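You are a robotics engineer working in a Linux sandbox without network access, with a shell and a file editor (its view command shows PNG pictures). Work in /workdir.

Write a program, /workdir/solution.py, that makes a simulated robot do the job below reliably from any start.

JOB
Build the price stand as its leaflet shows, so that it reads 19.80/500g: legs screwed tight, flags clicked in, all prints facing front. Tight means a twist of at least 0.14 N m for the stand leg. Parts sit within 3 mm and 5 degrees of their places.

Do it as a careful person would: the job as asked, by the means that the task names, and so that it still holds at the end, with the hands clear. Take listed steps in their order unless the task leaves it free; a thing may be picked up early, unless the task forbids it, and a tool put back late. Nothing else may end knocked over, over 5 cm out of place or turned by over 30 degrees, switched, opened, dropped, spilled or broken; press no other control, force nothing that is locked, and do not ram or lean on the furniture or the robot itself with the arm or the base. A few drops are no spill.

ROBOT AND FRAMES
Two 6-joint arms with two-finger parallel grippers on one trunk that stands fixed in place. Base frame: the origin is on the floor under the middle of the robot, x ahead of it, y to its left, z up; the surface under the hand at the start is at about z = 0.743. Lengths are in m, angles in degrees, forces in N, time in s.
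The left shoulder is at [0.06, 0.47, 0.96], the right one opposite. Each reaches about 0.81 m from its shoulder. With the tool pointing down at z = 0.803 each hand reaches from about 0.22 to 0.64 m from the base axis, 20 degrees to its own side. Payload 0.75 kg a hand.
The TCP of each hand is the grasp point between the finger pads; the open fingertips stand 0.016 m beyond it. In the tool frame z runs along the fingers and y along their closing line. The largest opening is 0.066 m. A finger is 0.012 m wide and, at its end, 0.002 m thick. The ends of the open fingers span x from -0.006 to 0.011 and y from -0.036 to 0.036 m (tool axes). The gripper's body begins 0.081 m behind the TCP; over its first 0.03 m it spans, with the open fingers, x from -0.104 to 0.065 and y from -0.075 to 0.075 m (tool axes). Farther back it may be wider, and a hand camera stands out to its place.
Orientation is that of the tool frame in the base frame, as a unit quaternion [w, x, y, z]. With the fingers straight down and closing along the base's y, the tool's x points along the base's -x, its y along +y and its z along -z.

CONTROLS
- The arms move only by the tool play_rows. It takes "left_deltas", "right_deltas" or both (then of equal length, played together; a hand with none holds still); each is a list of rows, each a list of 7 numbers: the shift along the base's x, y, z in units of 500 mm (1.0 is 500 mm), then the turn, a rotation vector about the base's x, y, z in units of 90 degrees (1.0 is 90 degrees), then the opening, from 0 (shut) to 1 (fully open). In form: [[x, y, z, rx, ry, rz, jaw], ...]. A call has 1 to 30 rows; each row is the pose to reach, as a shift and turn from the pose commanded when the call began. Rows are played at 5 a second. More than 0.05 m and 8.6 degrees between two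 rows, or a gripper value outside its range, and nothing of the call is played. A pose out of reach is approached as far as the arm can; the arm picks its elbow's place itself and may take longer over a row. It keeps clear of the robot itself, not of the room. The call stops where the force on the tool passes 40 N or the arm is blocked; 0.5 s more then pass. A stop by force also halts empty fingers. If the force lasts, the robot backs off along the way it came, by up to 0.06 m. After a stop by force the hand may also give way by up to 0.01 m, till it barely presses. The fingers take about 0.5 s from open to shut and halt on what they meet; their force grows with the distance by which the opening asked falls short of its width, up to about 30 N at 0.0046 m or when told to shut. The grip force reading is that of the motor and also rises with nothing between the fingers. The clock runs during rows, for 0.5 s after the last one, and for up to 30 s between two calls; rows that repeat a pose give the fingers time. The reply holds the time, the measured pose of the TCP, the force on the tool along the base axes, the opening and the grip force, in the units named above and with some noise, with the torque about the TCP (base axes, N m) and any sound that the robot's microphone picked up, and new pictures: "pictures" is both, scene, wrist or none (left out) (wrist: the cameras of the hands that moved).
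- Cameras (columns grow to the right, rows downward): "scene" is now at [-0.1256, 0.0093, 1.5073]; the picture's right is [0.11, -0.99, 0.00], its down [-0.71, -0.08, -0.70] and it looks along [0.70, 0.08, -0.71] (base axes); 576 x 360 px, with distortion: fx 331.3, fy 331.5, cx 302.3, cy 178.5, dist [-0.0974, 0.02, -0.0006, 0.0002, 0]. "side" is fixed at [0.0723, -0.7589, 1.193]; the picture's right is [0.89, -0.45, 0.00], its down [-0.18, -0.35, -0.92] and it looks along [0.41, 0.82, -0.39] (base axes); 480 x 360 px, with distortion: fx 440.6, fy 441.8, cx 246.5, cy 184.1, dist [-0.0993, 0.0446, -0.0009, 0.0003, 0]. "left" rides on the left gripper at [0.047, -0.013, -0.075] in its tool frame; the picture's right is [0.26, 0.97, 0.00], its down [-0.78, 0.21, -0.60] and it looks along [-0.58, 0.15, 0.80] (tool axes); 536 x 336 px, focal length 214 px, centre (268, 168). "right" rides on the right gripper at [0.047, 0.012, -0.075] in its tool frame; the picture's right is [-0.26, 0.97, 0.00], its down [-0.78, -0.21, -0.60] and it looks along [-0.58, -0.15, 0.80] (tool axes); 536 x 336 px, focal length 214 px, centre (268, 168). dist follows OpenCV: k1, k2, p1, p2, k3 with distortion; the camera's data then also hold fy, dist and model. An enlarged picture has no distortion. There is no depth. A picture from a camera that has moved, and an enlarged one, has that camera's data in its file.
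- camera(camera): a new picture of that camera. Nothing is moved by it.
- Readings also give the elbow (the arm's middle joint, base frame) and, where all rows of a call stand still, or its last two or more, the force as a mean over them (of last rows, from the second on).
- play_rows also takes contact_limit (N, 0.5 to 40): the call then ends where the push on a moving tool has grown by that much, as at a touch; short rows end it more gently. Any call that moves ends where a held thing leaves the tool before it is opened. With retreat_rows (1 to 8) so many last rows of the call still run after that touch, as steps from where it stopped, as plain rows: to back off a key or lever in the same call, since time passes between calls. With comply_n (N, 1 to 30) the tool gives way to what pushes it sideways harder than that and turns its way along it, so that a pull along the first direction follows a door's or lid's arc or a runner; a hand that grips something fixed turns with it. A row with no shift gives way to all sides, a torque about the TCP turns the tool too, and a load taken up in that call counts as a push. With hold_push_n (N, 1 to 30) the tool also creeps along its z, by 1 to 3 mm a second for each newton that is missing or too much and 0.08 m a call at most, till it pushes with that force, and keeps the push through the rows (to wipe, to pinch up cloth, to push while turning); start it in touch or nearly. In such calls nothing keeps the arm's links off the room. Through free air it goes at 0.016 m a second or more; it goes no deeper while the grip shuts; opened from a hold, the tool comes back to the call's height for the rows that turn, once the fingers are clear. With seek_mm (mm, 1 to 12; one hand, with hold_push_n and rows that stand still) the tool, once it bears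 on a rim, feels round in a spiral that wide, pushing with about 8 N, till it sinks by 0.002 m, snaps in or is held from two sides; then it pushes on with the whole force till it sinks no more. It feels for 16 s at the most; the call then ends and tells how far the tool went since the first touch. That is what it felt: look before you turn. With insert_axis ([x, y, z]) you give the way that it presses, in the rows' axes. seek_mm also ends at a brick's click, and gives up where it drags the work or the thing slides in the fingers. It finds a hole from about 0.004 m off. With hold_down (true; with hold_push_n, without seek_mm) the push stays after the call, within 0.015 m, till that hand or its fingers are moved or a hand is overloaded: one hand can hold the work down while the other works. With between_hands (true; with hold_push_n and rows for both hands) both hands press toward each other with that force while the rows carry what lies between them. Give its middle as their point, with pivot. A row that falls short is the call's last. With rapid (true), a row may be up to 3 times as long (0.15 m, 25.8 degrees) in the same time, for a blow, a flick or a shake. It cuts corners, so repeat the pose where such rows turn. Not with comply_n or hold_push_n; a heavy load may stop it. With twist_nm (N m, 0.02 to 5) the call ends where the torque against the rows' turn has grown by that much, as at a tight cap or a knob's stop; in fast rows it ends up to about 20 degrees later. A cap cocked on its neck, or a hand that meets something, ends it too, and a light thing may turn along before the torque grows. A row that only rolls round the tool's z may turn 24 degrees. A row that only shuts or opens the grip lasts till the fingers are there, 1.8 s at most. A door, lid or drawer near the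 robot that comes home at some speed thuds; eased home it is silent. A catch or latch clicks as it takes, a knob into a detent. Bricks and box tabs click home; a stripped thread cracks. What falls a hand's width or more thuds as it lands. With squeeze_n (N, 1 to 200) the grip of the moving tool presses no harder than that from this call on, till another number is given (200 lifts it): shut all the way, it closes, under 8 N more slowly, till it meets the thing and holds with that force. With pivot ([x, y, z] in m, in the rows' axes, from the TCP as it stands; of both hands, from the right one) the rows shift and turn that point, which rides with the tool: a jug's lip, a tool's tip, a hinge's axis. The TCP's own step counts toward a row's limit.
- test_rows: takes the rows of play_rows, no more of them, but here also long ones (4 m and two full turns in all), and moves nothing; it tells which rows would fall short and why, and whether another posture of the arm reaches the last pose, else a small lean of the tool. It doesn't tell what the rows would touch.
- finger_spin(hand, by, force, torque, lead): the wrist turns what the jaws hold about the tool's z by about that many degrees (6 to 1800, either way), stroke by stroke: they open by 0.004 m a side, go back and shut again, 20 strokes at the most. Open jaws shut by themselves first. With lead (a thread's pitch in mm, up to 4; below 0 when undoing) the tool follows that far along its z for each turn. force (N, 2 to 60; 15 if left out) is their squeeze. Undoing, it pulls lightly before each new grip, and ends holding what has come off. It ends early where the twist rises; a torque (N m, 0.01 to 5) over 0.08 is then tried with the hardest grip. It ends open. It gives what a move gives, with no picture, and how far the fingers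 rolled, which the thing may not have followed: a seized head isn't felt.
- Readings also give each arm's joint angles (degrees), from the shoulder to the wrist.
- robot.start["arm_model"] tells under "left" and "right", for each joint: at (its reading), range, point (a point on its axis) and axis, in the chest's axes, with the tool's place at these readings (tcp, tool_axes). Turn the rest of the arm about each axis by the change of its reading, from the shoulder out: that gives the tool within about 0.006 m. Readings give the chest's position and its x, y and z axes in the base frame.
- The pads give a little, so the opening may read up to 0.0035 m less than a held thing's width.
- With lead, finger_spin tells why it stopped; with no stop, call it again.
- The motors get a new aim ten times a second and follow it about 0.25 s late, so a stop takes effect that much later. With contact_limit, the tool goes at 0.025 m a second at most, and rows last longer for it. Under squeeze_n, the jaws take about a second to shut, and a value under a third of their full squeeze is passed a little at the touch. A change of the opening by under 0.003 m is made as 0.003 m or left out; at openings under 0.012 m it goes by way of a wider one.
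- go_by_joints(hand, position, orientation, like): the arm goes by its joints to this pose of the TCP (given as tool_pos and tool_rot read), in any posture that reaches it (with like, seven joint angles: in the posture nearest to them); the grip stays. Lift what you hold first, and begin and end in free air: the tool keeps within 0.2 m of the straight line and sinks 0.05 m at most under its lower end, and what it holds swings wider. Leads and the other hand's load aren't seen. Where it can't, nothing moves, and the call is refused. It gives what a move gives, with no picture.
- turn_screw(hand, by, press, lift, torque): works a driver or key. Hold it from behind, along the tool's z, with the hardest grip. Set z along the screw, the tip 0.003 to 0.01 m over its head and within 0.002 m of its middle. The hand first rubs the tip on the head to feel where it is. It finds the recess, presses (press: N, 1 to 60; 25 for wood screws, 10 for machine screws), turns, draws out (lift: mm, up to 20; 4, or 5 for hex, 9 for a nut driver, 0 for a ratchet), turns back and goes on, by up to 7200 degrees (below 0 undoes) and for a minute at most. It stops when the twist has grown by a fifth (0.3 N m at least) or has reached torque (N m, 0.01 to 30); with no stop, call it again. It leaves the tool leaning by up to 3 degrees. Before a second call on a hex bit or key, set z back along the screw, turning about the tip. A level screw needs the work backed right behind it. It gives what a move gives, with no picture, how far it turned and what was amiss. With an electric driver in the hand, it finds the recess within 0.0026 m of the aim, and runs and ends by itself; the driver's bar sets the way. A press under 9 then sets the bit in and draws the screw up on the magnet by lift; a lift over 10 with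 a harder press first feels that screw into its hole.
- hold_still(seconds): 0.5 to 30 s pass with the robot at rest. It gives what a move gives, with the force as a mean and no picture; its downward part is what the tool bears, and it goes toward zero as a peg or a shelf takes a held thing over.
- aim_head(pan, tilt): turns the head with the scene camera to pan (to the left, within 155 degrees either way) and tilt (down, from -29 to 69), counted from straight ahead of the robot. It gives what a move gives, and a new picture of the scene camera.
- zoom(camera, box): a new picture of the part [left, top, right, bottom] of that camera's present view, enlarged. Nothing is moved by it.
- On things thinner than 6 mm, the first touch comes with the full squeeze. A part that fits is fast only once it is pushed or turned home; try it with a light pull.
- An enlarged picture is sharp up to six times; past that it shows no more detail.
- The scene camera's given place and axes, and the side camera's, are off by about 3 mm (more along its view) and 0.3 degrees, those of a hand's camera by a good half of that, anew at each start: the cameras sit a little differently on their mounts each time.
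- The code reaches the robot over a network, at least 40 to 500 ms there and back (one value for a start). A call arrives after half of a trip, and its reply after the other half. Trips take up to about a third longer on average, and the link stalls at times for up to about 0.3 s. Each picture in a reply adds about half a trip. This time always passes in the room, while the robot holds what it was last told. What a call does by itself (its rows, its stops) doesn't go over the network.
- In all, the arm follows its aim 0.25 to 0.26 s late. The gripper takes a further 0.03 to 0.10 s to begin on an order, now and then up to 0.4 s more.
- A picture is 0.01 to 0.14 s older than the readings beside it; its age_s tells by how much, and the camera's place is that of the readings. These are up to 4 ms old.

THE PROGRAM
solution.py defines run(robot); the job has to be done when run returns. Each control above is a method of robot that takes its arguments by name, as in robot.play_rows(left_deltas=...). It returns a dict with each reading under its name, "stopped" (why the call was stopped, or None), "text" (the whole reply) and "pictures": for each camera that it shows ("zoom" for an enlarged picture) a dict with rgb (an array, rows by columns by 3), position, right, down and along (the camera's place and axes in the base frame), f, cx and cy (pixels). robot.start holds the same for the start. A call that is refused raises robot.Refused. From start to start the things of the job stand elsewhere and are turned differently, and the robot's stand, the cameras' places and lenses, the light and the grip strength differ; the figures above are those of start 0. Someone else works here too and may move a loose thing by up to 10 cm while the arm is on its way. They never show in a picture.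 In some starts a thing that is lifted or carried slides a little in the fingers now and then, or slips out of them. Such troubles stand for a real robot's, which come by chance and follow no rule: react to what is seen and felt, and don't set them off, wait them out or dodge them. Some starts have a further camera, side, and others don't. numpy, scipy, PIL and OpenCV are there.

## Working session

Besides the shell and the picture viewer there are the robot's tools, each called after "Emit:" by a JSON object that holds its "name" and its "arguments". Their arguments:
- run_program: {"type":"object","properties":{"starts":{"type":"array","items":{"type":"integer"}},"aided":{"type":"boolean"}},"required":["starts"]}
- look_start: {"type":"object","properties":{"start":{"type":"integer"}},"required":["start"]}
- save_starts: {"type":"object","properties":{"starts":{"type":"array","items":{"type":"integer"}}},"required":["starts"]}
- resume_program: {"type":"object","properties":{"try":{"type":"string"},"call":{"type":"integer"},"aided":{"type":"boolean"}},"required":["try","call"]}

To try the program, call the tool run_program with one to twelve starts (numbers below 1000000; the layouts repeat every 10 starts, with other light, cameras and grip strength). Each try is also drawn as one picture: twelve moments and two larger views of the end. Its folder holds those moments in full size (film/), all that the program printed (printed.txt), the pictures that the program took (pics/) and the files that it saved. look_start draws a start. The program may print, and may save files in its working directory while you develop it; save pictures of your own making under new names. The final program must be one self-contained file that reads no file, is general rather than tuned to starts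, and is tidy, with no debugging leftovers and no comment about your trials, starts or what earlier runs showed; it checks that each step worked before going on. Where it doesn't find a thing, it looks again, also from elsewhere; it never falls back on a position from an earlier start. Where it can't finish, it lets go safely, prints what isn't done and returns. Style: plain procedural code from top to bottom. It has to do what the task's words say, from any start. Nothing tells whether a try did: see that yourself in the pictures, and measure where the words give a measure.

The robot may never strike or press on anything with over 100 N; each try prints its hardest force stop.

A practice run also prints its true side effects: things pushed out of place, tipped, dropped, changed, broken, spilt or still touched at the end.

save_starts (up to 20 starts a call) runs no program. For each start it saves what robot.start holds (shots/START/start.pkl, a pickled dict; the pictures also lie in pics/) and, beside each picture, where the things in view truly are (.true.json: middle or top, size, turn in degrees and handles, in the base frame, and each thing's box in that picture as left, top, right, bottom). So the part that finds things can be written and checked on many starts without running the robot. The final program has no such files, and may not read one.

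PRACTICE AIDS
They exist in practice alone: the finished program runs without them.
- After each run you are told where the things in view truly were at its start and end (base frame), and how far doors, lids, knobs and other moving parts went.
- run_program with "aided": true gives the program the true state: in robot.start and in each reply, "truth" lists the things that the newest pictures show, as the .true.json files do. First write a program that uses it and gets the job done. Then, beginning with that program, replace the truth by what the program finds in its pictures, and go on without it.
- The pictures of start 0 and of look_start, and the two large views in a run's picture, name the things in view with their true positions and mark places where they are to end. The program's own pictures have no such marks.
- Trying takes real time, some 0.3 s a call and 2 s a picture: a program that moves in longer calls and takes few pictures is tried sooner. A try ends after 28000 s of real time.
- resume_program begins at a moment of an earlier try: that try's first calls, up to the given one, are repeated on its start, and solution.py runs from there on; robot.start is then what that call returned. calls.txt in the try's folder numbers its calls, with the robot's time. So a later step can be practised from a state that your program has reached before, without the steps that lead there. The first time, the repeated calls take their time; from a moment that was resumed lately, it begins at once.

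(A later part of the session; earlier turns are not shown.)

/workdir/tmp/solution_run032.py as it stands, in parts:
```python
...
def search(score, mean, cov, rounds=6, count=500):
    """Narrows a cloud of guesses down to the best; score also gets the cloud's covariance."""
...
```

Emit:
{"name": "run_program", "arguments": {"starts": [170,171,173,175,176,167,188,198]}}

```text
start 170: the program ran to its end; ended at 1446 s after 977 calls; force stops 0; side effects: none; picture: runs/037_start170/film.png
truly, at the start (base frame, m): tile rail middle [0.535, -0.01, 0.768], turned -90.0 degrees; yuan tile middle [0.656, -0.183, 0.748], turned -71.0 degrees; number one tile middle [0.309, -0.016, 0.779], turned 176.0 degrees; number nine tile middle [0.382, -0.298, 0.771], turned -136.0 degrees; point tile middle [0.571, -0.235, 0.78], turned -90.0 degrees; number eight tile middle [0.599, 0.136, 0.779], turned -174.0 degrees; number zero tile middle [0.625, -0.064, 0.771], turned -108.0 degrees; weight tile middle [0.455, 0.215, 0.78], turned -90.0 degrees; red name card middle [0.595, -0.01, 0.814], turned -90.0 degrees; stand leg middle [0.354, 0.127, 0.762], turned -173.0 degrees; stand leg middle [0.355, -0.165, 0.782], turned -90.0 degrees; orange star flag middle [0.33, 0.05, 0.832], turned -90.0 degrees; green round flag middle [0.33, -0.07, 0.831], turned -90.0 degrees; number five tile middle [0.339, -0.235, 0.78], turned -90.0 degrees; clear divider middle [0.39, -0.36, 0.79], turned 0.0 degrees; clear divider middle [0.39, -0.398, 0.79], turned 0.0 degrees
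truly, at the end (base frame, m): tile rail middle [0.429, -0.01, 0.83], turned -90.0 degrees; yuan tile middle [0.42, 0.093, 0.861], turned -90.0 degrees; number one tile middle [0.42, 0.059, 0.861], turned -90.0 degrees; number nine tile middle [0.42, 0.024, 0.861], turned -90.0 degrees; point tile middle [0.42, -0.002, 0.861], turned -90.0 degrees; number eight tile middle [0.42, -0.03, 0.861], turned -90.0 degrees; number zero tile middle [0.42, -0.064, 0.861], turned -90.0 degrees; weight tile middle [0.42, -0.105, 0.861], turned -90.0 degrees; red name card middle [0.44, -0.01, 0.895], turned -90.0 degrees; stand leg middle [0.429, 0.07, 0.795], turned 89.0 degrees; stand leg middle [0.429, -0.09, 0.795], turned 16.0 degrees; orange star flag middle [0.429, 0.126, 0.913], turned -90.0 degrees; green round flag middle [0.429, -0.146, 0.911], turned -90.0 degrees; clear divider middle [0.39, -0.436, 0.79], turned 0.0 degrees; clear divider middle [0.39, -0.398, 0.79], turned 0.0 degrees; clear divider middle [0.39, -0.474, 0.79], turned 0.0 degrees

start 171: the program ran to its end; ended at 1302 s after 980 calls; force stops 0; side effects: none; picture: runs/037_start171/film.png
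truly, at the start (base frame, m): tile rail middle [0.535, -0.01, 0.768], turned -90.0 degrees; yuan tile middle [0.414, -0.189, 0.779], turned 123.0 degrees; number one tile middle [0.659, 0.212, 0.748], turned -84.0 degrees; number nine tile middle [0.527, -0.188, 0.779], turned -118.0 degrees; point tile middle [0.571, -0.235, 0.78], turned -90.0 degrees; number eight tile middle [0.471, 0.267, 0.771], turned -22.0 degrees; number zero tile middle [0.308, -0.139, 0.779], turned -67.0 degrees; weight tile middle [0.455, 0.215, 0.78], turned -90.0 degrees; red name card middle [0.595, -0.01, 0.814], turned -90.0 degrees; stand leg middle [0.359, 0.123, 0.762], turned -84.0 degrees; stand leg middle [0.369, -0.157, 0.762], turned -70.0 degrees; orange star flag middle [0.33, 0.05, 0.832], turned -90.0 degrees; green round flag middle [0.33, -0.07, 0.831], turned -90.0 degrees; number three tile middle [0.397, 0.215, 0.78], turned -90.0 degrees; number five tile middle [0.339, -0.235, 0.78], turned -90.0 degrees; stand foot middle [0.43, -0.01, 0.763], turned -90.0 degrees
truly, at the end (base frame, m): tile rail middle [0.43, -0.009, 0.83], turned -90.0 degrees; yuan tile middle [0.421, 0.093, 0.861], turned -89.0 degrees; number one tile middle [0.421, 0.059, 0.861], turned -90.0 degrees; number nine tile middle [0.421, 0.025, 0.861], turned -89.0 degrees; point tile middle [0.421, -0.002, 0.861], turned -90.0 degrees; number eight tile middle [0.422, -0.03, 0.861], turned -90.0 degrees; number zero tile middle [0.422, -0.063, 0.861], turned -90.0 degrees; weight tile middle [0.422, -0.104, 0.861], turned -90.0 degrees; red name card middle [0.441, -0.009, 0.895], turned -90.0 degrees; stand leg middle [0.43, 0.071, 0.795], turned 29.0 degrees; stand leg middle [0.43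, -0.089, 0.795], turned -95.0 degrees; orange star flag middle [0.43, 0.127, 0.913], turned -90.0 degrees; green round flag middle [0.431, -0.145, 0.911], turned -90.0 degrees; clear divider middle [0.39, -0.436, 0.79], turned 0.0 degrees; clear divider middle [0.39, -0.398, 0.79], turned 0.0 degrees; clear divider middle [0.39, -0.474, 0.79], turned 0.0 degrees

start 173: the program ran to its end; ended at 1290 s after 968 calls; force stops 0; side effects: none; picture: runs/037_start173/film.png
truly, at the start (base frame, m): tile rail middle [0.535, -0.01, 0.768], turned -90.0 degrees; yuan tile middle [0.529, -0.32, 0.764], turned 161.0 degrees; number one tile middle [0.36, 0.278, 0.771], turned -127.0 degrees; number nine tile middle [0.303, -0.171, 0.779], turned 91.0 degrees; point tile middle [0.571, -0.235, 0.78], turned -90.0 degrees; number eight tile middle [0.251, 0.133, 0.745], turned 91.0 degrees; number zero tile middle [0.657, -0.208, 0.748], turned -79.0 degrees; weight tile middle [0.455, 0.215, 0.78], turned -90.0 degrees; red name card middle [0.595, -0.01, 0.814], turned -90.0 degrees; stand leg middle [0.355, 0.145, 0.782], turned -90.0 degrees; stand leg middle [0.355, -0.165, 0.782], turned -90.0 degrees; orange star flag middle [0.33, 0.05, 0.832], turned -90.0 degrees; green round flag middle [0.33, -0.07, 0.831], turned -90.0 degrees; number three tile middle [0.397, 0.215, 0.78], turned -90.0 degrees; stand foot middle [0.43, -0.01, 0.763], turned -90.0 degrees; number five tile middle [0.339, -0.235, 0.78], turned -90.0 degrees
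truly, at the end (base frame, m): tile rail middle [0.43, -0.011, 0.83], turned -91.0 degrees; yuan tile middle [0.423, 0.091, 0.861], turned -91.0 degrees; number one tile middle [0.422, 0.057, 0.861], turned -91.0 degrees; number nine tile middle [0.422, 0.024, 0.861], turned -91.0 degrees; point tile middle [0.421, -0.003, 0.861], turned -91.0 degrees; number eight tile middle [0.421, -0.03, 0.861], turned -91.0 degrees; number zero tile middle [0.42, -0.065, 0.861], turned -91.0 degrees; weight tile middle [0.419, -0.105, 0.861], turned -91.0 degrees; red name card middle [0.441, -0.011, 0.895], turned -91.0 degrees; stand leg middle [0.431, 0.069, 0.795], turned 166.0 degrees; stand leg middle [0.429, -0.09, 0.795], turned 104.0 degrees; orange star flag middle [0.433, 0.125, 0.913], turned -91.0 degrees; green round flag middle [0.428, -0.147, 0.911], turned -91.0 degrees; clear divider middle [0.39, -0.436, 0.79], turned 0.0 degrees; clear divider middle [0.39, -0.398, 0.79], turned 0.0 degrees; clear divider middle [0.39, -0.474, 0.79], turned 0.0 degrees

start 175: the program ran to its end; ended at 1528 s after 999 calls; force stops 0; side effects: none; picture: runs/037_start175/film.png
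truly, at the start (base frame, m): tile rail middle [0.535, -0.11, 0.768], turned -90.0 degrees; yuan tile middle [0.504, -0.387, 0.771], turned -22.0 degrees; number one tile middle [0.578, 0.021, 0.779], turned 71.0 degrees; number nine tile middle [0.4, -0.419, 0.76], turned 14.0 degrees; point tile middle [0.571, -0.335, 0.78], turned -90.0 degrees; number eight tile middle [0.434, 0.053, 0.779], turned -72.0 degrees; number zero tile middle [0.431, -0.256, 0.779], turned 119.0 degrees; weight tile middle [0.455, 0.115, 0.78], turned -90.0 degrees; red name card middle [0.595, -0.11, 0.814], turned -90.0 degrees; stand leg middle [0.353, 0.032, 0.762], turned 161.0 degrees; stand leg middle [0.355, -0.265, 0.782], turned -90.0 degrees; orange star flag middle [0.33, -0.05, 0.832], turned -90.0 degrees; green round flag middle [0.33, -0.17, 0.831], turned -90.0 degrees; number three tile middle [0.397, 0.115, 0.78], turned -90.0 degrees; stand foot middle [0.43, -0.11, 0.763], turned -90.0 degrees; parts board middle [0.455, -0.11, 0.756], turned -90.0 degrees
truly, at the end (base frame, m): tile rail middle [0.429, -0.11, 0.83], turned -89.0 degrees; yuan tile middle [0.418, -0.008, 0.861], turned -89.0 degrees; number one tile middle [0.419, -0.042, 0.861], turned -89.0 degrees; number nine tile middle [0.419, -0.076, 0.861], turned -89.0 degrees; point tile middle [0.419, -0.103, 0.861], turned -89.0 degrees; number eight tile middle [0.42, -0.129, 0.861], turned -89.0 degrees; number zero tile middle [0.42, -0.164, 0.861], turned -89.0 degrees; weight tile middle [0.421, -0.204, 0.861], turned -89.0 degrees; red name card middle [0.44, -0.109, 0.895], turned -89.0 degrees; stand leg middle [0.428, -0.03, 0.795], turned -64.0 degrees; stand leg middle [0.43, -0.19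, 0.795], turned 19.0 degrees; orange star flag middle [0.427, 0.026, 0.913], turned -90.0 degrees; green round flag middle [0.431, -0.246, 0.911], turned -89.0 degrees; clear divider middle [0.39, -0.46, 0.79], turned 0.0 degrees; number five tile middle [0.339, -0.334, 0.78], turned -90.0 degrees; clear divider middle [0.39, -0.498, 0.79], turned 0.0 degrees

start 176: the program ran to its end; ended at 1389 s after 863 calls; force stops 0; side effects: none; picture: runs/037_start176/film.png
truly, at the start (base frame, m): tile rail middle [0.535, -0.01, 0.768], turned -90.0 degrees; yuan tile middle [0.311, -0.184, 0.779], turned 46.0 degrees; number one tile middle [0.604, 0.117, 0.779], turned -179.0 degrees; number nine tile middle [0.328, -0.117, 0.779], turned -4.0 degrees; point tile middle [0.571, -0.235, 0.78], turned -90.0 degrees; number eight tile middle [0.298, 0.256, 0.771], turned 52.0 degrees; number zero tile middle [0.631, -0.329, 0.745], turned 5.0 degrees; weight tile middle [0.455, 0.215, 0.78], turned -90.0 degrees; red name card middle [0.595, -0.01, 0.814], turned -90.0 degrees; stand leg middle [0.366, 0.143, 0.762], turned -135.0 degrees; stand leg middle [0.355, -0.165, 0.782], turned -90.0 degrees; orange star flag middle [0.33, 0.05, 0.832], turned -90.0 degrees; green round flag middle [0.33, -0.07, 0.831], turned -90.0 degrees; number three tile middle [0.397, 0.215, 0.78], turned -90.0 degrees; stand foot middle [0.43, -0.01, 0.763], turned -90.0 degrees; parts board middle [0.455, -0.01, 0.756], turned -90.0 degrees
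truly, at the end (base frame, m): tile rail middle [0.43, -0.01, 0.83], turned -90.0 degrees; yuan tile middle [0.422, 0.092, 0.861], turned -90.0 degrees; number one tile middle [0.421, 0.058, 0.861], turned -90.0 degrees; number nine tile middle [0.422, 0.024, 0.861], turned -90.0 degrees; point tile middle [0.421, -0.003, 0.861], turned -90.0 degrees; number eight tile middle [0.421, -0.03, 0.861], turned -90.0 degrees; number zero tile middle [0.421, -0.064, 0.861], turned -90.0 degrees; weight tile middle [0.421, -0.105, 0.861], turned -90.0 degrees; red name card middle [0.442, -0.01, 0.895], turned -90.0 degrees; stand leg middle [0.431, 0.07, 0.795], turned 50.0 degrees; stand leg middle [0.43, -0.09, 0.795], turned 20.0 degrees; orange star flag middle [0.431, 0.126, 0.913], turned -90.0 degrees; green round flag middle [0.43, -0.146, 0.911], turned -91.0 degrees; clear divider middle [0.39, -0.436, 0.79], turned 0.0 degrees; clear divider middle [0.39, -0.398, 0.79], turned 0.0 degrees; clear divider middle [0.39, -0.474, 0.79], turned 0.0 degrees

start 167: the program ran to its end; ended at 1348 s after 906 calls; force stops 1, the hardest at 40 N; side effects: none; picture: runs/037_start167/film.png
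truly, at the start (base frame, m): tile rail middle [0.561, -0.051, 0.769], turned -91.0 degrees; yuan tile middle [0.475, -0.328, 0.771], turned 34.0 degrees; number one tile middle [0.612, 0.135, 0.78], turned 32.0 degrees; number nine tile middle [0.348, -0.069, 0.779], turned 88.0 degrees; point tile middle [0.621, -0.265, 0.781], turned -90.0 degrees; number eight tile middle [0.5, 0.132, 0.779], turned -10.0 degrees; number zero tile middle [0.588, -0.337, 0.771], turned 17.0 degrees; weight tile middle [0.505, 0.185, 0.78], turned -90.0 degrees; red name card middle [0.645, -0.04, 0.815], turned -90.0 degrees; stand leg middle [0.393, 0.122, 0.762], turned 94.0 degrees; stand leg middle [0.405, -0.195, 0.783], turned -90.0 degrees; orange star flag middle [0.38, 0.02, 0.833], turned -90.0 degrees; green round flag middle [0.38, -0.1, 0.831], turned -90.0 degrees; number five tile middle [0.389, -0.265, 0.78], turned -90.0 degrees; number three tile middle [0.447, 0.185, 0.78], turned -90.0 degrees; stand foot middle [0.48, -0.04, 0.763], turned -90.0 degrees
truly, at the end (base frame, m): tile rail middle [0.473, -0.036, 0.83], turned -89.0 degrees; yuan tile middle [0.461, 0.065, 0.861], turned -89.0 degrees; number one tile middle [0.462, 0.031, 0.861], turned -88.0 degrees; number nine tile middle [0.463, -0.003, 0.861], turned -89.0 degrees; point tile middle [0.463, -0.029, 0.861], turned -89.0 degrees; number eight tile middle [0.464, -0.057, 0.861], turned -89.0 degrees; number zero tile middle [0.465, -0.091, 0.861], turned -89.0 degrees; weight tile middle [0.466, -0.131, 0.861], turned -89.0 degrees; red name card middle [0.484, -0.036, 0.895], turned -89.0 degrees; stand leg middle [0.471, 0.043, 0.795], turned 112.0 degrees; stand leg middle [0.475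, -0.117, 0.795], turned -109.0 degrees; orange star flag middle [0.47, 0.1, 0.913], turned -90.0 degrees; green round flag middle [0.476, -0.172, 0.912], turned -89.0 degrees; clear divider middle [0.44, -0.448, 0.79], turned 0.0 degrees; clear divider middle [0.44, -0.41, 0.79], turned 0.0 degrees; clear divider middle [0.44, -0.486, 0.79], turned 0.0 degrees

start 188: the program ran to its end; ended at 1623 s after 1148 calls; force stops 2, the hardest at 43 N; side effects: none; picture: runs/037_start188/film.png
truly, at the start (base frame, m): tile rail middle [0.582, 0.061, 0.768], turned 91.0 degrees; yuan tile middle [0.491, -0.185, 0.771], turned 48.0 degrees; number one tile middle [0.607, 0.268, 0.779], turned 5.0 degrees; number nine tile middle [0.417, 0.006, 0.779], turned 101.0 degrees; point tile middle [0.621, -0.135, 0.78], turned -90.0 degrees; number eight tile middle [0.348, 0.299, 0.779], turned 85.0 degrees; number zero tile middle [0.566, -0.208, 0.757], turned -120.0 degrees; weight tile middle [0.505, 0.315, 0.78], turned -90.0 degrees; red name card middle [0.645, 0.09, 0.814], turned -90.0 degrees; stand leg middle [0.404, 0.262, 0.762], turned -72.0 degrees; stand leg middle [0.405, -0.065, 0.782], turned -90.0 degrees; orange star flag middle [0.38, 0.15, 0.832], turned -90.0 degrees; green round flag middle [0.38, 0.03, 0.831], turned -90.0 degrees; number five tile middle [0.389, -0.135, 0.78], turned -90.0 degrees; stand foot middle [0.48, 0.09, 0.763], turned -90.0 degrees; number three tile middle [0.447, 0.315, 0.78], turned -90.0 degrees
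truly, at the end (base frame, m): tile rail middle [0.478, 0.092, 0.83], turned -92.0 degrees; yuan tile middle [0.472, 0.194, 0.861], turned -92.0 degrees; number one tile middle [0.471, 0.16, 0.861], turned -92.0 degrees; number nine tile middle [0.47, 0.127, 0.861], turned -92.0 degrees; point tile middle [0.469, 0.1, 0.861], turned -92.0 degrees; number eight tile middle [0.469, 0.072, 0.861], turned -92.0 degrees; number zero tile middle [0.468, 0.039, 0.861], turned -92.0 degrees; weight tile middle [0.466, -0.002, 0.861], turned -92.0 degrees; red name card middle [0.489, 0.092, 0.895], turned -92.0 degrees; stand leg middle [0.48, 0.172, 0.795], turned 129.0 degrees; stand leg middle [0.475, 0.012, 0.795], turned -49.0 degrees; orange star flag middle [0.482, 0.228, 0.913], turned -92.0 degrees; green round flag middle [0.474, -0.044, 0.911], turned -91.0 degrees; purple price tag middle [0.385, -0.45, 0.768], turned -90.0 degrees; clear divider middle [0.44, -0.374, 0.79], turned 0.0 degrees; clear divider middle [0.44, -0.336, 0.79], turned 0.0 degrees

start 198: the program ran to its end; ended at 1986 s after 1259 calls; force stops 0; side effects: none; picture: runs/037_start198/film.png
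truly, at the start (base frame, m): tile rail middle [0.582, 0.061, 0.768], turned 91.0 degrees; yuan tile middle [0.491, -0.185, 0.771], turned 48.0 degrees; number one tile middle [0.607, 0.268, 0.779], turned 5.0 degrees; number nine tile middle [0.417, 0.006, 0.779], turned 101.0 degrees; point tile middle [0.621, -0.135, 0.78], turned -90.0 degrees; number eight tile middle [0.348, 0.299, 0.779], turned 85.0 degrees; number zero tile middle [0.566, -0.208, 0.757], turned -120.0 degrees; weight tile middle [0.505, 0.315, 0.78], turned -90.0 degrees; red name card middle [0.645, 0.09, 0.814], turned -90.0 degrees; stand leg middle [0.404, 0.262, 0.762], turned -72.0 degrees; stand leg middle [0.405, -0.065, 0.782], turned -90.0 degrees; orange star flag middle [0.38, 0.15, 0.832], turned -90.0 degrees; green round flag middle [0.38, 0.03, 0.831], turned -90.0 degrees; number five tile middle [0.389, -0.135, 0.78], turned -90.0 degrees; clear divider middle [0.44, -0.26, 0.79], turned 0.0 degrees; clear divider middle [0.44, -0.298, 0.79], turned 0.0 degrees
truly, at the end (base frame, m): tile rail middle [0.478, 0.092, 0.83], turned -92.0 degrees; yuan tile middle [0.472, 0.193, 0.861], turned -92.0 degrees; number one tile middle [0.471, 0.159, 0.861], turned -92.0 degrees; number nine tile middle [0.47, 0.126, 0.861], turned -92.0 degrees; point tile middle [0.469, 0.099, 0.861], turned -92.0 degrees; number eight tile middle [0.468, 0.072, 0.861], turned -92.0 degrees; number zero tile middle [0.467, 0.038, 0.861], turned -92.0 degrees; weight tile middle [0.466, -0.003, 0.861], turned -92.0 degrees; red name card middle [0.489, 0.092, 0.895], turned -92.0 degrees; stand leg middle [0.48, 0.172, 0.795], turned 105.0 degrees; stand leg middle [0.475, 0.012, 0.795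], turned -127.0 degrees; orange star flag middle [0.482, 0.228, 0.913], turned -92.0 degrees; green round flag middle [0.474, -0.044, 0.911], turned -91.0 degrees; purple price tag middle [0.385, -0.45, 0.768], turned -90.0 degrees; clear divider middle [0.44, -0.374, 0.79], turned 0.0 degrees; clear divider middle [0.44, -0.336, 0.79], turned 0.0 degrees
```

```bash
cd /workdir && cat > tmp/sum.sh <<'EOF'
#!/bin/bash
for d in runs/$1_*; do f=$d/log.txt; echo "== $d: $(grep -i 'built\|Not done' $f | tail -1) twist $(grep '>> twist' $f | cut -c9- | tr '\n' ' ') snaps $(grep -c 'snap' $f)"; grep -E 'FAILED|TEXT.*(left the|thud|force on|blocked|crack)|^#+ [0-9]+ t=[0-9]+ (lose|put_back|clear_way)' $f | cut -c1-140; done
EOF
chmod +x tmp/sum.sh; tmp/sum.sh 037
```

```text
== runs/037_start167: >> 906 The price stand is built. twist  0.28  0.14  0.40  snaps 2
   TEXT 859 stopped in row 2 (left hand): the force on the tool passed its limit at 40 N (the readings are from after the stop); the command
== runs/037_start170: >> 977 The price stand is built. twist  0.27  0.27  snaps 2
### 369 t=665 lose tile30 5
## 650 t=1033 clear_way tile30 7 zero
## 697 t=1092 put_back card
== runs/037_start171: >> 980 The price stand is built. twist  0.28  0.25  snaps 2
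== runs/037_start173: >> 968 The price stand is built. twist  0.29  0.27  snaps 2
== runs/037_start175: >> 999 The price stand is built. twist  0.27  0.24  0.31  snaps 2
## 42 t=64 clear_way leg 1 left leg
== runs/037_start176: >> 863 The price stand is built. twist  0.26  0.26  snaps 2
== runs/037_start188: >> 1148 The price stand is built. twist  0.31  0.22  0.40  snaps 2
## 454 t=756 clear_way rail rail
   TEXT 1097 stopped in row 2 (right hand): the force on the tool passed its limit at 40 N (the readings are from after the stop); the comma
   TEXT 1101 stopped in row 2 (right hand): the force on the tool passed its limit at 43 N (the readings are from after the stop); the comma
== runs/037_start198: >> 1259 The price stand is built. twist  0.26  0.09  0.13  0.21  0.17  0.25  snaps 1
   TEXT 59 stopped in row 5 (left hand): the held thing left the tool; the commanded pose is now the measured one
  TRAVEL FAILED left [  8.4 149.9  42.4 179.8  -1.1  -5.7]
### 59 t=89 lose leg 1
## 540 t=950 clear_way rail rail
```

```bash
cd /workdir && sed -n 447,535p src/p6.py; echo ------; awk '/click_flags$/,/click_flags ->/' runs/037_start167/log.txt | cut -c1-200; echo -----; awk '/click_flags$/,/click_flags ->/' runs/037_start188/log.txt | cut -c1-200;  echo -----; awk '/click_flags$/,/click_flags ->/' runs/037_start198/log.txt | cut -c1-200
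```

```text
# ---------------------------------------------------------------------------- clicking the flags in

def click_flags():
    """Pushes both flags down at once, since a push on one end alone would tip the rail."""
    def height(name):
        return (inv(where("rail")) @ where(name))[2, 3]

    flags = dict(zip(HANDS, ("star", "round") if where("rail")[1, 1] > 0 else ("round", "star")))
    knocks, pushed = state["knocks"], False
    for h, (hand, name) in enumerate(flags.items()):
        place = where("rail") @ PLACES[name][1]
        costs, tools, _ = grasp_costs(GRASPS[name], place, obstacles([name]))
        k = costs[h].argmin()
        tool = where(name) @ inv(place) @ tools[h, k]
        step = dict(hand=hand, tool=tool, square=tool, width=GRASPS[name]["width"][k])
        if not np.isfinite(costs[h, k]) or not grip(name, step):
            break
        upright = pose((0, PLACES[name][1][1, 3], height(name)))
        slide(hand, where("rail") @ upright @ inv(nodes[name]["T"]), 3, free=False)
    else:
        postures, pushed = {hand: arms[hand]["q"] for hand in HANDS}, True
        for force in range(6, 63, 4):
            if (state["snaps"] < 2 or force < 20) and state["knocks"] < knocks + 2:
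                send({hand: [command_for(hand, q, 0, -force * EZ)] * 2
                      for hand, q in postures.items()})
        send({hand: [command_for(hand, arms[hand]["q"])] * 2 for hand in HANDS})
    for name in flags.values():
        if held(name) and holds(name):
            look("scene", corners(name), 5, name)
            if height(name) < RAIL_TOP + 7:
                let_go(name, "rail", up(-1) @ PLACES[name][1], True)
    down = all(known(name) and height(name) < RAIL_TOP + 1 for name in flags.values())
    return pushed and (state["snaps"] >= 2 or down)


# ---------------------------------------------------------------------------- the card's lean

MOST_LEAN = 1.6


def card_lean():
    """Looks afresh how far the card's middle is behind the middle of its slot."""
    pin_down("card", "rail", PLACES["card"][1], True)
    if look("scene", round_about(middle("card"), 130), 5, "card").get("card", 0) < 0.55:
        lose("card")
    return apply(inv(where("rail")), middle("card"))[0] - SLOT_X


def straighten_card():
    """The card can lean in its slot. Fingers that nearly shut round its top stand it upright;
    if it tips over again as they open, they try a little farther to the other side."""
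    place = where("rail") @ PLACES["card"][1]
    costs, tools, _ = grasp_costs(GRASPS["card"], place, obstacles(["card"]))
    h, k = np.unravel_index(costs.argmin(), costs.shape)
    hand, grasp = HANDS[h], inv(where("rail")) @ tools[h, k]
    make_room(hand)
    arms[hand]["jaw"] = 32.0
    if not np.isfinite(costs[h, k]) or not travel(hand, tools[h, k] @ up(-BACK_OFF)):
        return
    if all(inspect("card", hand) and slide(hand, where("rail") @ grasp @ up(-back))
           for back in (22, 0)):
        shift = 0
        for opening in (16, 11):
            set_jaw(hand, opening)
        for _ in range(8):
            for opening in (6.5, 11):
                set_jaw(hand, opening)
                note(state["robot"].hold_still(seconds=1))
            lean = card_lean()
            if not 0.6 < abs(lean) < 4:
                break
            shift -= 0.5 * np.sign(lean)
            slide(hand, where("rail") @ pose(shift * EX) @ grasp, 1)
        set_jaw(hand, 32)
    slide(hand, where("rail") @ grasp @ up(-BACK_OFF), 8)


def stand_card_upright():
    for _ in range(4):
        if not is_seated("card") or abs(card_lean()) < MOST_LEAN:
            return is_seated("card")
        straighten_card()
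    return is_seated("card") and abs(card_lean()) < MOST_LEAN
------
# 821 t=1242 click_flags
## 821 t=1242 grip star {hand=left tool=[-31.  137.7 226.9 121.6 122.6 -10.6] width=5}
  move 822 right 13 miss [-0.6 -0.  -0.2] open 13.8  trim [0. 0. 0.] 
  move 823 left 16 miss [-0.5  0.8  0.9] open 13.9  trim [0. 0. 0.] 
  look 825 scene board 0.78 rail 0.92 foot 0.99 card 0.80 leg_0 0.97 leg_1 0.95 tile44 0.77 tile30_0 0.80 tile30_1 0.88 tile30_3 0.96 tile30_4 0.92 tile30_5 0.91 tile30_6 0.94 tile30_7 0.99 tile16 0.9
  look 826 left board 0.78 rail 0.87 foot 0.97 card 1.00 tile30_3 1.00 tile30_7 0.99 *star 0.74
  move 827 left 5 miss [-0.4 -0.3  1. ] open 13.9  trim [ 0.4 -0.3 -0.7] 
  look 828 scene board 0.76 rail 0.92 foot 1.00 card 0.82 leg_0 0.97 leg_1 0.94 tile44 0.77 tile30_0 0.80 tile30_1 0.88 tile30_3 0.97 tile30_4 0.92 tile30_5 0.91 tile30_6 0.94 tile30_7 0.98 tile16 0.9
  look 829 left board 0.82 rail 0.89 foot 0.96 card 1.00 tile30_7 1.00 *star 0.82
  move 830 left 3 miss [0.9 1.1 0.4] open 13.9  trim [ 0.5  0.2 -0.9] 
  look 831 scene board 0.80 rail 0.89 foot 0.99 card 0.82 leg_0 0.95 leg_1 0.94 tile44 0.77 tile30_0 0.82 tile30_1 0.88 tile30_3 0.95 tile30_4 0.92 tile30_5 0.91 tile30_6 0.94 tile30_7 0.99 tile16 0.9
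  look 832 left board 0.85 rail 0.96 foot 0.95 card 1.00 tile30_7 0.98 *star 0.79
  move 833 left 1 miss [-0.7  0.2  2.2] open 13.9  trim [-0.5 -0.5 -0.6] 
  look 834 scene board 0.77 rail 0.92 foot 1.00 card 0.83 leg_0 0.95 leg_1 0.92 tile44 0.77 tile30_0 0.81 tile30_1 0.89 tile30_3 0.91 tile30_4 0.92 tile30_5 0.91 tile30_6 0.94 tile30_7 0.99 tile16 0.9
  look 835 left board 0.83 rail 0.93 foot 0.97 card 1.00 tile30_7 1.00 *star 0.79
## 836 grip -> True cpu 2
  move 837 left 1 miss [0.6 0.5 0.1] open 2.7 [-30.9 137.3  97.7  -0.1  -0.4   0.8] inhand [  23.5   -0.   128.9 -122.  -122.    10.7] trim [-0.5 -0.5 -0.6] 
## 837 t=1266 grip round {hand=right tool=[ -28.2 -136.8  226.5 -126.2 -128.2    0.1] width=5}
  move 838 right 13 miss [-0.8 -0.3  0.7] open 13.8  trim [0. 0. 0.] 
  look 840 scene board 0.82 rail 0.84 foot 1.00 card 0.53 leg_0 0.97 leg_1 0.94 tile44 0.85 tile30_2 1.00 tile30_3 0.98 tile30_4 0.91 tile30_5 0.91 tile30_6 0.91 tile30_7 1.00 tile16 0.95 *round 0.93
  look 841 right board 0.94 rail 1.00 foot 1.00 tile44 0.80 tile30_2 0.97 *round 0.97
  move 842 right 5 miss [ 0.4 -0.3  0.4] open 13.8  trim [ 0.4  0.2 -0.6] 
  look 843 scene board 0.82 rail 0.85 foot 1.00 card 0.52 leg_0 0.98 leg_1 0.95 tile44 0.86 tile30_2 1.00 tile30_3 0.95 tile30_4 0.91 tile30_5 0.90 tile30_6 0.89 tile30_7 1.00 tile16 0.95 *round 0.95
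  look 844 right board 0.91 rail 1.00 foot 1.00 tile44 0.84 tile30_2 1.00 *round 0.93
  move 845 right 3 miss [-0.1 -0.3  1.9] open 13.8  trim [-0.1  0.3 -0.6] 
  look 846 scene board 0.82 rail 0.86 foot 1.00 card 0.53 leg_0 0.98 leg_1 0.95 tile44 0.84 tile30_2 1.00 tile30_3 0.97 tile30_4 0.91 tile30_5 0.89 tile30_6 0.90 tile30_7 1.00 tile16 0.95 *round 0.92
  look 847 right board 0.91 rail 1.00 foot 1.00 tile44 0.81 tile30_2 0.95 *round 0.95
  move 848 right 1 miss [-0.  -0.5  2.2] open 13.8  trim [-0.3  0.2 -1.5] 
  look 849 scene board 0.80 rail 0.84 foot 1.00 card 0.53 leg_0 0.98 leg_1 0.97 tile44 0.85 tile30_2 1.00 tile30_3 0.95 tile30_4 0.91 tile30_5 0.91 tile30_6 0.91 tile30_7 1.00 tile16 0.95 *round 0.93
  look 850 right board 0.90 rail 1.00 foot 1.00 tile44 0.86 tile30_2 1.00 *round 0.94
## 851 grip -> True cpu 1
  move 852 right 1 miss [1.7 0.  1.2] open 2.7 [ -26.9 -134.2   97.3    0.    -0.5    0.5] inhand [  2.6  -0.  130.  127.3 127.3   0. ] trim [-0.3  0.2 -1.5] 
   TEXT 856 heard: snap
   TEXT 859 heard: snap
   TEXT 859 stops so far: 1, the hardest at 40 N
   TEXT 859 stopped in row 2 (left hand): the force on the tool passed its limit at 40 N (the readings are from after the stop); the commanded pose is now the measured one
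   TEXT 860 stops so far: 1, the hardest at 40 N
   TEXT 861 stops so far: 1, the hardest at 40 N
   TEXT 862 stops so far: 1, the hardest at 40 N
  look 863 scene board 0.64 rail 0.85 card 0.67 leg_0 0.96 tile30_0 0.78 tile30_1 0.78 tile30_3 0.74 tile30_4 0.87 tile30_5 0.90 tile30_7 0.87 tile16 0.89 *star 0.91
## 863 t=1296 let_go star rail [  0. 136.  35.   0.   0.   0.] True
   TEXT 864 stops so far: 1, the hardest at 40 N
   TEXT 865 stops so far: 1, the hardest at 40 N
   TEXT 866 stops so far: 1, the hardest at 40 N
  move 866 left 6 miss [-0.9  0.3  5.9] open 13.9  trim [-0.5 -0.5 -0.6] 
  look 867 scene board 0.67 rail 0.84 foot 0.99 card 0.80 leg_0 0.97 leg_1 0.95 tile44 0.79 tile30_0 0.77 tile30_1 0.86 tile30_3 0.90 tile30_4 0.91 tile30_5 0.90 tile30_6 0.94 tile30_7 0.95 tile16 0.9
  look 868 left board 0.76 rail 0.77 foot 0.95 card 0.24 tile30_3 0.91 tile30_7 0.94 *star 0.80
## 868 let_go -> None cpu 0
  look 869 scene board 0.67 rail 0.94 card 0.32 leg_1 0.95 tile44 0.97 tile30_4 0.90 tile30_5 0.91 tile30_6 0.89 tile16 0.93 *round 0.94
## 869 t=1301 let_go round rail [   0. -136.   35.    0.    0.    0.] True
   TEXT 870 stops so far: 1, the hardest at 40 N
   TEXT 871 stops so far: 1, the hardest at 40 N
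   TEXT 872 stops so far: 1, the hardest at 40 N
  move 872 right 6 miss [-1.2 -0.1  0.2] open 13.8  trim [-0.3  0.2 -1.5] 
  look 873 scene board 0.73 rail 0.85 foot 1.00 card 0.61 leg_0 0.95 leg_1 0.94 tile44 0.87 tile30_2 0.96 tile30_3 0.95 tile30_4 0.91 tile30_5 0.91 tile30_6 0.93 tile30_7 1.00 tile16 0.95 *round 0.93
  look 874 right board 0.91 rail 0.90 foot 0.94 tile44 1.00 tile30_2 1.00 *round 0.96
## 874 let_go -> None cpu 0
# 874 click_flags -> True cpu 4
-----
# 1063 t=1532 click_flags
## 1063 t=1532 grip star {hand=left tool=[ -22.3  135.9  226.9 -129.9 -124.6   -0.2] width=5}
  move 1064 right 15 miss [ 0.  -0.3 -0.4] open 13.8  trim [0. 0. 0.] 
  move 1065 left 13 miss [ 0.   1.2 -1.3] open 14.1  trim [0. 0. 0.] 
  look 1067 scene board 0.95 rail 0.93 card 1.00 leg_1 0.97 tile30_0 0.85 tile30_1 0.99 tile30_2 0.91 tile30_3 0.96 tile30_4 0.86 tile30_5 0.97 tile30_7 0.94 tile16 0.94 *star 0.90
  look 1068 left board 0.97 rail 1.00 foot 0.98 card 1.00 tile30_0 0.92 tile30_5 1.00 *star 0.77
  move 1069 left 5 miss [0.7 0.3 0.7] open 14.1  trim [-0.  -0.6  0.8] 
  look 1070 scene board 0.94 rail 0.92 card 0.99 leg_1 0.97 tile30_0 0.85 tile30_1 0.99 tile30_2 0.91 tile30_3 0.95 tile30_4 0.85 tile30_5 0.98 tile30_7 0.94 tile16 0.94 *star 0.88
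  look 1071 left board 0.98 rail 0.97 foot 0.98 card 1.00 tile30_0 0.98 tile30_5 1.00 *star 0.83
  move 1072 left 3 miss [-0.8  0.3 -0.8] open 14.1  trim [-0.5 -0.4 -0.2] 
  look 1073 scene board 0.92 rail 0.92 card 0.99 leg_1 0.96 tile30_0 0.87 tile30_1 0.99 tile30_2 0.91 tile30_3 0.97 tile30_4 0.86 tile30_5 0.98 tile30_7 0.94 tile16 0.94 *star 0.92
  look 1074 left board 0.99 rail 0.98 foot 0.98 card 1.00 tile30_0 0.83 tile30_5 1.00 *star 0.85
## 1075 grip -> True cpu 1
  move 1076 left 1 miss [ 0.   0.2 -0.2] open 2.7 [-22.6 137.9  97.8   0.   -0.6  -2.1] inhand [   2.5    0.   128.  -127.3 -127.3   -0. ] trim [-0.5 -0.4 -0.2] 
## 1076 t=1551 grip round {hand=right tool=[ -32.  -140.1  225.2 -118.4 -114.5  -21.1] width=5}
  move 1077 right 14 miss [-1.3  1.7 -0.9] open 13.8  trim [0. 0. 0.] 
  look 1079 scene board 0.89 rail 0.85 card 0.91 leg_0 0.99 tile44 1.00 tile30_2 0.89 tile30_4 0.88 tile30_7 0.91 tile16 0.95 *round 0.95
  look 1080 right board 0.94 rail 0.83 foot 1.00 card 1.00 tile44 1.00 tile30_7 1.00 *round 0.95
  move 1081 right 5 miss [-0.5 -0.7  1. ] open 13.8  trim [ 0.5 -0.9  0.5] 
  look 1082 scene board 0.89 rail 0.85 card 0.97 leg_0 0.99 tile44 1.00 tile30_2 0.89 tile30_4 0.88 tile30_7 0.91 tile16 0.96 *round 0.96
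  look 1083 right board 0.89 rail 0.87 foot 1.00 card 1.00 tile44 1.00 tile30_7 0.98 *round 0.93
  move 1084 right 3 miss [-0.2 -1.5  3.6] open 13.8  trim [ 0.2 -0.2 -0.3] 
  look 1085 scene board 0.89 rail 0.85 card 0.99 leg_0 0.98 tile44 1.00 tile30_2 0.89 tile30_4 0.87 tile30_7 0.91 tile16 0.96 *round 0.98
  look 1086 right board 0.89 rail 0.86 foot 1.00 card 1.00 tile44 1.00 tile30_7 1.00 *round 0.90
  move 1087 right 1 miss [-0.5 -0.8  0.1] open 13.8  trim [ 0.1  0.8 -2.4] 
  look 1088 scene board 0.89 rail 0.85 card 0.96 leg_0 0.98 tile44 1.00 tile30_2 0.92 tile30_4 0.86 tile30_7 0.91 tile16 0.95 *round 0.96
  look 1089 right board 0.89 rail 0.80 foot 1.00 card 1.00 tile44 1.00 tile30_7 1.00 *round 0.93
## 1090 grip -> True cpu 1
  move 1091 right 1 miss [ 1.  -0.9  2. ] open 2.7 [ -30.8 -133.3   97.6    0.3   -0.5   -2.3] inhand [-37.7   0.  120.3 116.4 116.4  20.5] trim [ 0.1  0.8 -2.4] 
   TEXT 1094 heard: snap
   TEXT 1097 stops so far: 1, the hardest at 40 N
   TEXT 1097 stopped in row 2 (right hand): the force on the tool passed its limit at 40 N (the readings are from after the stop); the commanded pose is now the measured one
   TEXT 1098 stops so far: 1, the hardest at 40 N
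   TEXT 1099 stops so far: 1, the hardest at 40 N
   TEXT 1100 stops so far: 1, the hardest at 40 N
   TEXT 1101 heard: snap
   TEXT 1101 stops so far: 2, the hardest at 43 N
   TEXT 1101 stopped in row 2 (right hand): the force on the tool passed its limit at 43 N (the readings are from after the stop); the commanded pose is now the measured one
   TEXT 1102 stops so far: 2, the hardest at 43 N
   TEXT 1103 stops so far: 2, the hardest at 43 N
   TEXT 1104 stops so far: 2, the hardest at 43 N
  look 1105 scene board 0.94 rail 0.71 card 0.31 tile30_0 0.99 tile30_2 0.70 tile30_3 0.94 tile30_5 0.75 tile16 0.57 *star 0.91
## 1105 t=1579 let_go star rail [  0. 136.  35.   0.   0.   0.] True
   TEXT 1106 stops so far: 2, the hardest at 43 N
   TEXT 1107 stops so far: 2, the hardest at 43 N
   TEXT 1108 stops so far: 2, the hardest at 43 N
  move 1108 left 6 miss [-0.6  0.2  2.5] open 13.8  trim [-0.5 -0.4 -0.2] 
  look 1109 scene board 0.95 rail 0.59 card 0.35 leg_1 0.99 tile30_0 0.84 tile30_1 0.99 tile30_2 0.66 tile30_3 0.58 tile30_4 0.66 tile30_5 0.46 tile30_7 0.76 tile16 0.57 *star 0.90
  look 1110 left board 0.93 rail 0.97 foot 0.72 card 0.52 tile30_0 0.98 tile30_5 0.61 *star 0.78
## 1110 let_go -> None cpu 0
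  look 1111 scene board 0.90 rail 0.69 card 0.38 leg_0 0.65 tile44 0.90 tile30_4 0.76 tile30_7 0.88 tile16 0.59 *round 0.95
## 1111 t=1584 let_go round rail [   0. -136.   35.    0.    0.    0.] True
   TEXT 1112 stops so far: 2, the hardest at 43 N
   TEXT 1113 stops so far: 2, the hardest at 43 N
   TEXT 1114 stops so far: 2, the hardest at 43 N
  move 1114 right 6 miss [ 1.1 -0.3 -4.5] open 13.8  trim [ 0.1  0.8 -2.4] 
  look 1115 scene board 0.88 rail 0.95 foot 1.00 card 0.70 leg_0 0.94 tile44 0.99 tile30_2 0.93 tile30_4 0.88 tile30_7 0.91 tile16 0.95 *round 0.95
  look 1116 right board 0.91 rail 0.94 foot 0.84 card 0.57 tile44 1.00 tile30_7 1.00 *round 0.76
## 1116 let_go -> None cpu 0
# 1116 click_flags -> True cpu 4
-----
# 1199 t=1909 click_flags
## 1199 t=1909 grip star {hand=left tool=[ -22.3  135.6  226.9 -128.9 -125.4   -0.2] width=5}
  move 1200 right 14 miss [ 0.2 -0.   0.7] open 13.6  trim [0. 0. 0.] 
  move 1201 left 17 miss [-1.5  0.6  0.7] open 14.0  trim [0. 0. 0.] 
  look 1203 scene board 0.96 rail 0.82 foot 0.98 card 0.70 leg_0 0.94 leg_1 0.94 tile44 1.00 tile30_0 0.92 tile30_1 0.99 tile30_3 0.85 tile30_4 0.91 tile30_5 0.94 tile30_6 0.94 tile30_7 0.91 tile16 0.
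  look 1204 left board 0.96 rail 0.96 foot 0.97 card 1.00 tile30_0 0.94 tile30_6 1.00 *star 0.77
  move 1205 left 5 miss [-0.7  0.8  2. ] open 14.0  trim [ 0.8 -0.2 -0.4] 
  look 1206 scene board 0.96 rail 0.84 foot 0.98 card 0.71 leg_0 0.94 leg_1 0.94 tile44 1.00 tile30_0 0.92 tile30_1 0.99 tile30_3 0.86 tile30_4 0.92 tile30_5 0.94 tile30_6 0.95 tile30_7 0.91 tile16 0.
  look 1207 left board 0.92 rail 0.99 foot 0.98 card 1.00 tile30_0 0.95 tile30_6 1.00 *star 0.76
  move 1208 left 3 miss [-0.8  1.6  1.5] open 14.0  trim [ 0.4 -0.4 -1.5] 
  look 1209 scene board 0.95 rail 0.85 foot 0.98 card 0.70 leg_0 0.94 leg_1 0.94 tile44 1.00 tile30_0 0.93 tile30_1 0.99 tile30_3 0.85 tile30_4 0.91 tile30_5 0.94 tile30_6 0.96 tile30_7 0.91 tile16 0.
  look 1210 left board 0.99 rail 0.99 foot 0.98 card 1.00 tile30_0 0.93 tile30_6 1.00 *star 0.79
## 1211 grip -> True cpu 1
  move 1212 left 1 miss [0.7 0.6 1.4] open 2.8 [-20.9 137.8  98.1  -0.1  -0.6  -1.6] inhand [   1.2    0.   128.9 -127.3 -127.3   -0. ] trim [ 0.4 -0.4 -1.5] 
## 1212 t=1931 grip round {hand=right tool=[ -31.8 -140.5  225.3 -118.2 -114.6  -21.2] width=5}
  move 1213 right 14 miss [0.4 1.7 0.4] open 13.6  trim [0. 0. 0.] 
  look 1215 scene board 0.88 rail 0.89 foot 0.91 card 0.78 leg_0 0.97 leg_1 0.95 tile44 1.00 tile30_2 1.00 tile30_3 0.85 tile30_4 0.92 tile30_5 0.95 tile30_7 0.92 tile16 0.81 *round 0.93
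  look 1216 right board 0.94 rail 0.90 foot 1.00 card 1.00 tile44 1.00 tile30_7 1.00 *round 0.99
  move 1217 right 5 miss [ 0.9 -1.   1.1] open 13.6  trim [-0.4 -1.1 -0.3] 
  look 1218 scene board 0.87 rail 0.74 foot 0.89 card 0.79 leg_0 0.98 leg_1 0.95 tile44 1.00 tile30_2 1.00 tile30_3 0.84 tile30_4 0.90 tile30_5 0.96 tile30_7 0.91 tile16 0.81 *round 0.94
  look 1219 right board 0.93 rail 0.90 foot 1.00 card 1.00 tile44 1.00 tile30_7 1.00 *round 0.97
  move 1220 right 3 miss [ 0.3  0.1 -2.1] open 13.6  trim [-0.8 -0.  -0.8] 
  look 1221 scene board 0.86 rail 0.74 foot 0.95 card 0.79 leg_0 0.97 leg_1 0.97 tile44 1.00 tile30_2 1.00 tile30_3 0.84 tile30_4 0.90 tile30_5 0.96 tile30_7 0.91 tile16 0.81 *round 0.93
  look 1222 right board 0.89 rail 0.93 foot 1.00 card 1.00 tile44 1.00 tile30_7 1.00 *round 0.91
  move 1223 right 1 miss [ 0.5  0.4 -2.1] open 13.6  trim [-0.6 -0.1  0.8] 
  look 1224 scene board 0.86 rail 0.73 foot 0.97 card 0.78 leg_0 0.97 leg_1 0.97 tile44 1.00 tile30_2 1.00 tile30_3 0.85 tile30_4 0.90 tile30_5 0.96 tile30_7 0.91 tile16 0.81 *round 0.94
  look 1225 right board 0.89 rail 0.88 foot 1.00 card 1.00 tile44 1.00 tile30_7 0.98 *round 0.96
## 1226 grip -> True cpu 2
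  move 1227 right 1 miss [ 0.8 -0.5 -0.4] open 2.8 [ -31.6 -134.3   97.9    0.1   -0.3   -2.1] inhand [-38.    0.  120.4 116.4 116.4  20.5] trim [-0.6 -0.1  0.8] 
   TEXT 1230 heard: snap, snap
  look 1233 scene board 0.94 rail 0.66 card 0.80 leg_1 0.92 tile30_0 0.85 tile30_1 0.87 tile30_3 0.91 tile30_4 0.89 tile30_5 0.84 tile30_6 0.90 tile16 0.89 *star 0.88
## 1233 t=1956 let_go star rail [  0. 136.  35.   0.   0.   0.] True
  move 1236 left 6 miss [0.5 0.2 1.3] open 13.6  trim [ 0.4 -0.4 -1.5] 
  look 1237 scene board 0.93 rail 0.64 foot 0.99 card 0.75 leg_0 0.91 leg_1 0.97 tile44 1.00 tile30_0 0.89 tile30_1 0.99 tile30_3 0.85 tile30_4 0.91 tile30_5 0.96 tile30_6 0.81 tile30_7 0.91 tile16 0.
  look 1238 left board 0.93 rail 0.81 foot 0.96 card 0.75 tile30_0 0.87 tile30_6 1.00 *star 0.75
## 1238 let_go -> None cpu 1
  look 1239 scene board 0.87 rail 0.68 card 0.78 leg_0 0.96 tile44 1.00 tile30_3 0.88 tile30_4 0.91 tile30_7 0.92 tile16 0.94 *round 0.94
## 1239 t=1961 let_go round rail [   0. -136.   35.    0.    0.    0.] True
  move 1242 right 6 miss [ 0.9 -0.2  1.9] open 13.6  trim [-0.6 -0.1  0.8] 
  look 1243 scene board 0.86 rail 0.80 foot 0.99 card 0.82 leg_0 0.97 leg_1 0.97 tile44 1.00 tile30_2 1.00 tile30_3 0.84 tile30_4 0.91 tile30_5 0.96 tile30_6 0.94 tile30_7 0.92 tile16 0.80 *round 0.90
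  look 1244 right board 0.94 rail 0.87 foot 1.00 card 1.00 tile44 1.00 tile30_7 1.00 *round 0.94
## 1244 let_go -> None cpu 0
# 1244 click_flags -> True cpu 5
```

```bash
cd /workdir && cat > tmp/q7.py <<'EOF'
import glob,re
for f in sorted(glob.glob('runs/02[5-8]_*/log.txt')+glob.glob('runs/03[3-9]_*/log.txt')+glob.glob('runs/04*/log.txt')):
    L=open(f).read().split('\n'); on=False; last=None; out=[]
    for l in L:
        if re.match(r'# \d+ t=\d+ click_flags',l): on=True; out.append('|')
        if re.match(r'# \d+ click_flags ->',l): on=False; out.append(l.split('->')[1].split()[0])
        if not on: continue
        m=re.match(r'  move (\d+) ',l)
        if m: last=int(m.group(1))
        m=re.match(r'   TEXT (\d+) (.*)',l)
        if m:
            F=2+4*(int(m.group(1))-last)
            if 'heard' in m.group(2): out.append('snap@%d'%F*m.group(2).count('snap'))
            if 'stopped in' in m.group(2): out.append('STOP(%s)@%d'%(re.search(r'(left|right) hand',m.group(2)).group(1),F))
    if out: print(f.split('/')[1],' '.join(out))
EOF
python3 tmp/q7.py
```

```text
025_start120 | snap@18 snap@26 True
025_start121 | snap@18 snap@22 True
025_start123 | snap@18 snap@22 True
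025_start124 | snap@18snap@18 True
025_start127 | snap@22 snap@26 True
025_start128 | STOP(right)@34 STOP(right)@46 False
025_start129 | snap@18 snap@26 True
026_start130 | snap@18 False
026_start131 | snap@22 snap@30 True
026_start132 | False
026_start133 | snap@14 False | snap@22 True
026_start134 | snap@18 snap@30 True
026_start135 | False | snap@18snap@18 True
026_start136 | snap@18 False
026_start138 | snap@18 False
027_start137 | snap@18 snap@26 True
027_start139 | snap@22 snap@26 True
027_start140 | snap@22 snap@30 True
027_start141 | snap@18 snap@26 True
027_start142 | snap@18 snap@22 True
027_start143 | snap@22 snap@26 True
027_start146 | snap@14 snap@22 True
028_start144 | snap@22 snap@26 True
028_start145 | snap@14snap@14 True
028_start149 | snap@10 snap@22 True
028_start150 | snap@18 snap@30 True
028_start153 | snap@22 snap@26 True
028_start156 | snap@22 snap@26 True
028_start158 | snap@14 snap@26 True
033_start161 | snap@22 snap@30 True
033_start162 | snap@18 snap@22 True
033_start163 | snap@18snap@18 True
033_start164 | snap@22snap@22 True
033_start165 | snap@14 snap@26 True
033_start166 | snap@18 snap@30 True
033_start169 | snap@18 snap@22 True
033_start178 | snap@14 snap@26 True
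037_start167 | snap@18 snap@30 STOP(left)@30 True
037_start170 | snap@14 snap@22 True
037_start171 | snap@18 snap@26 True
037_start173 | snap@18 snap@30 True
037_start175 | snap@14 snap@18 True
037_start176 | snap@18 snap@26 True
037_start188 | snap@14 STOP(right)@26 snap@42 STOP(right)@42 True
037_start198 | snap@14snap@14 True
```

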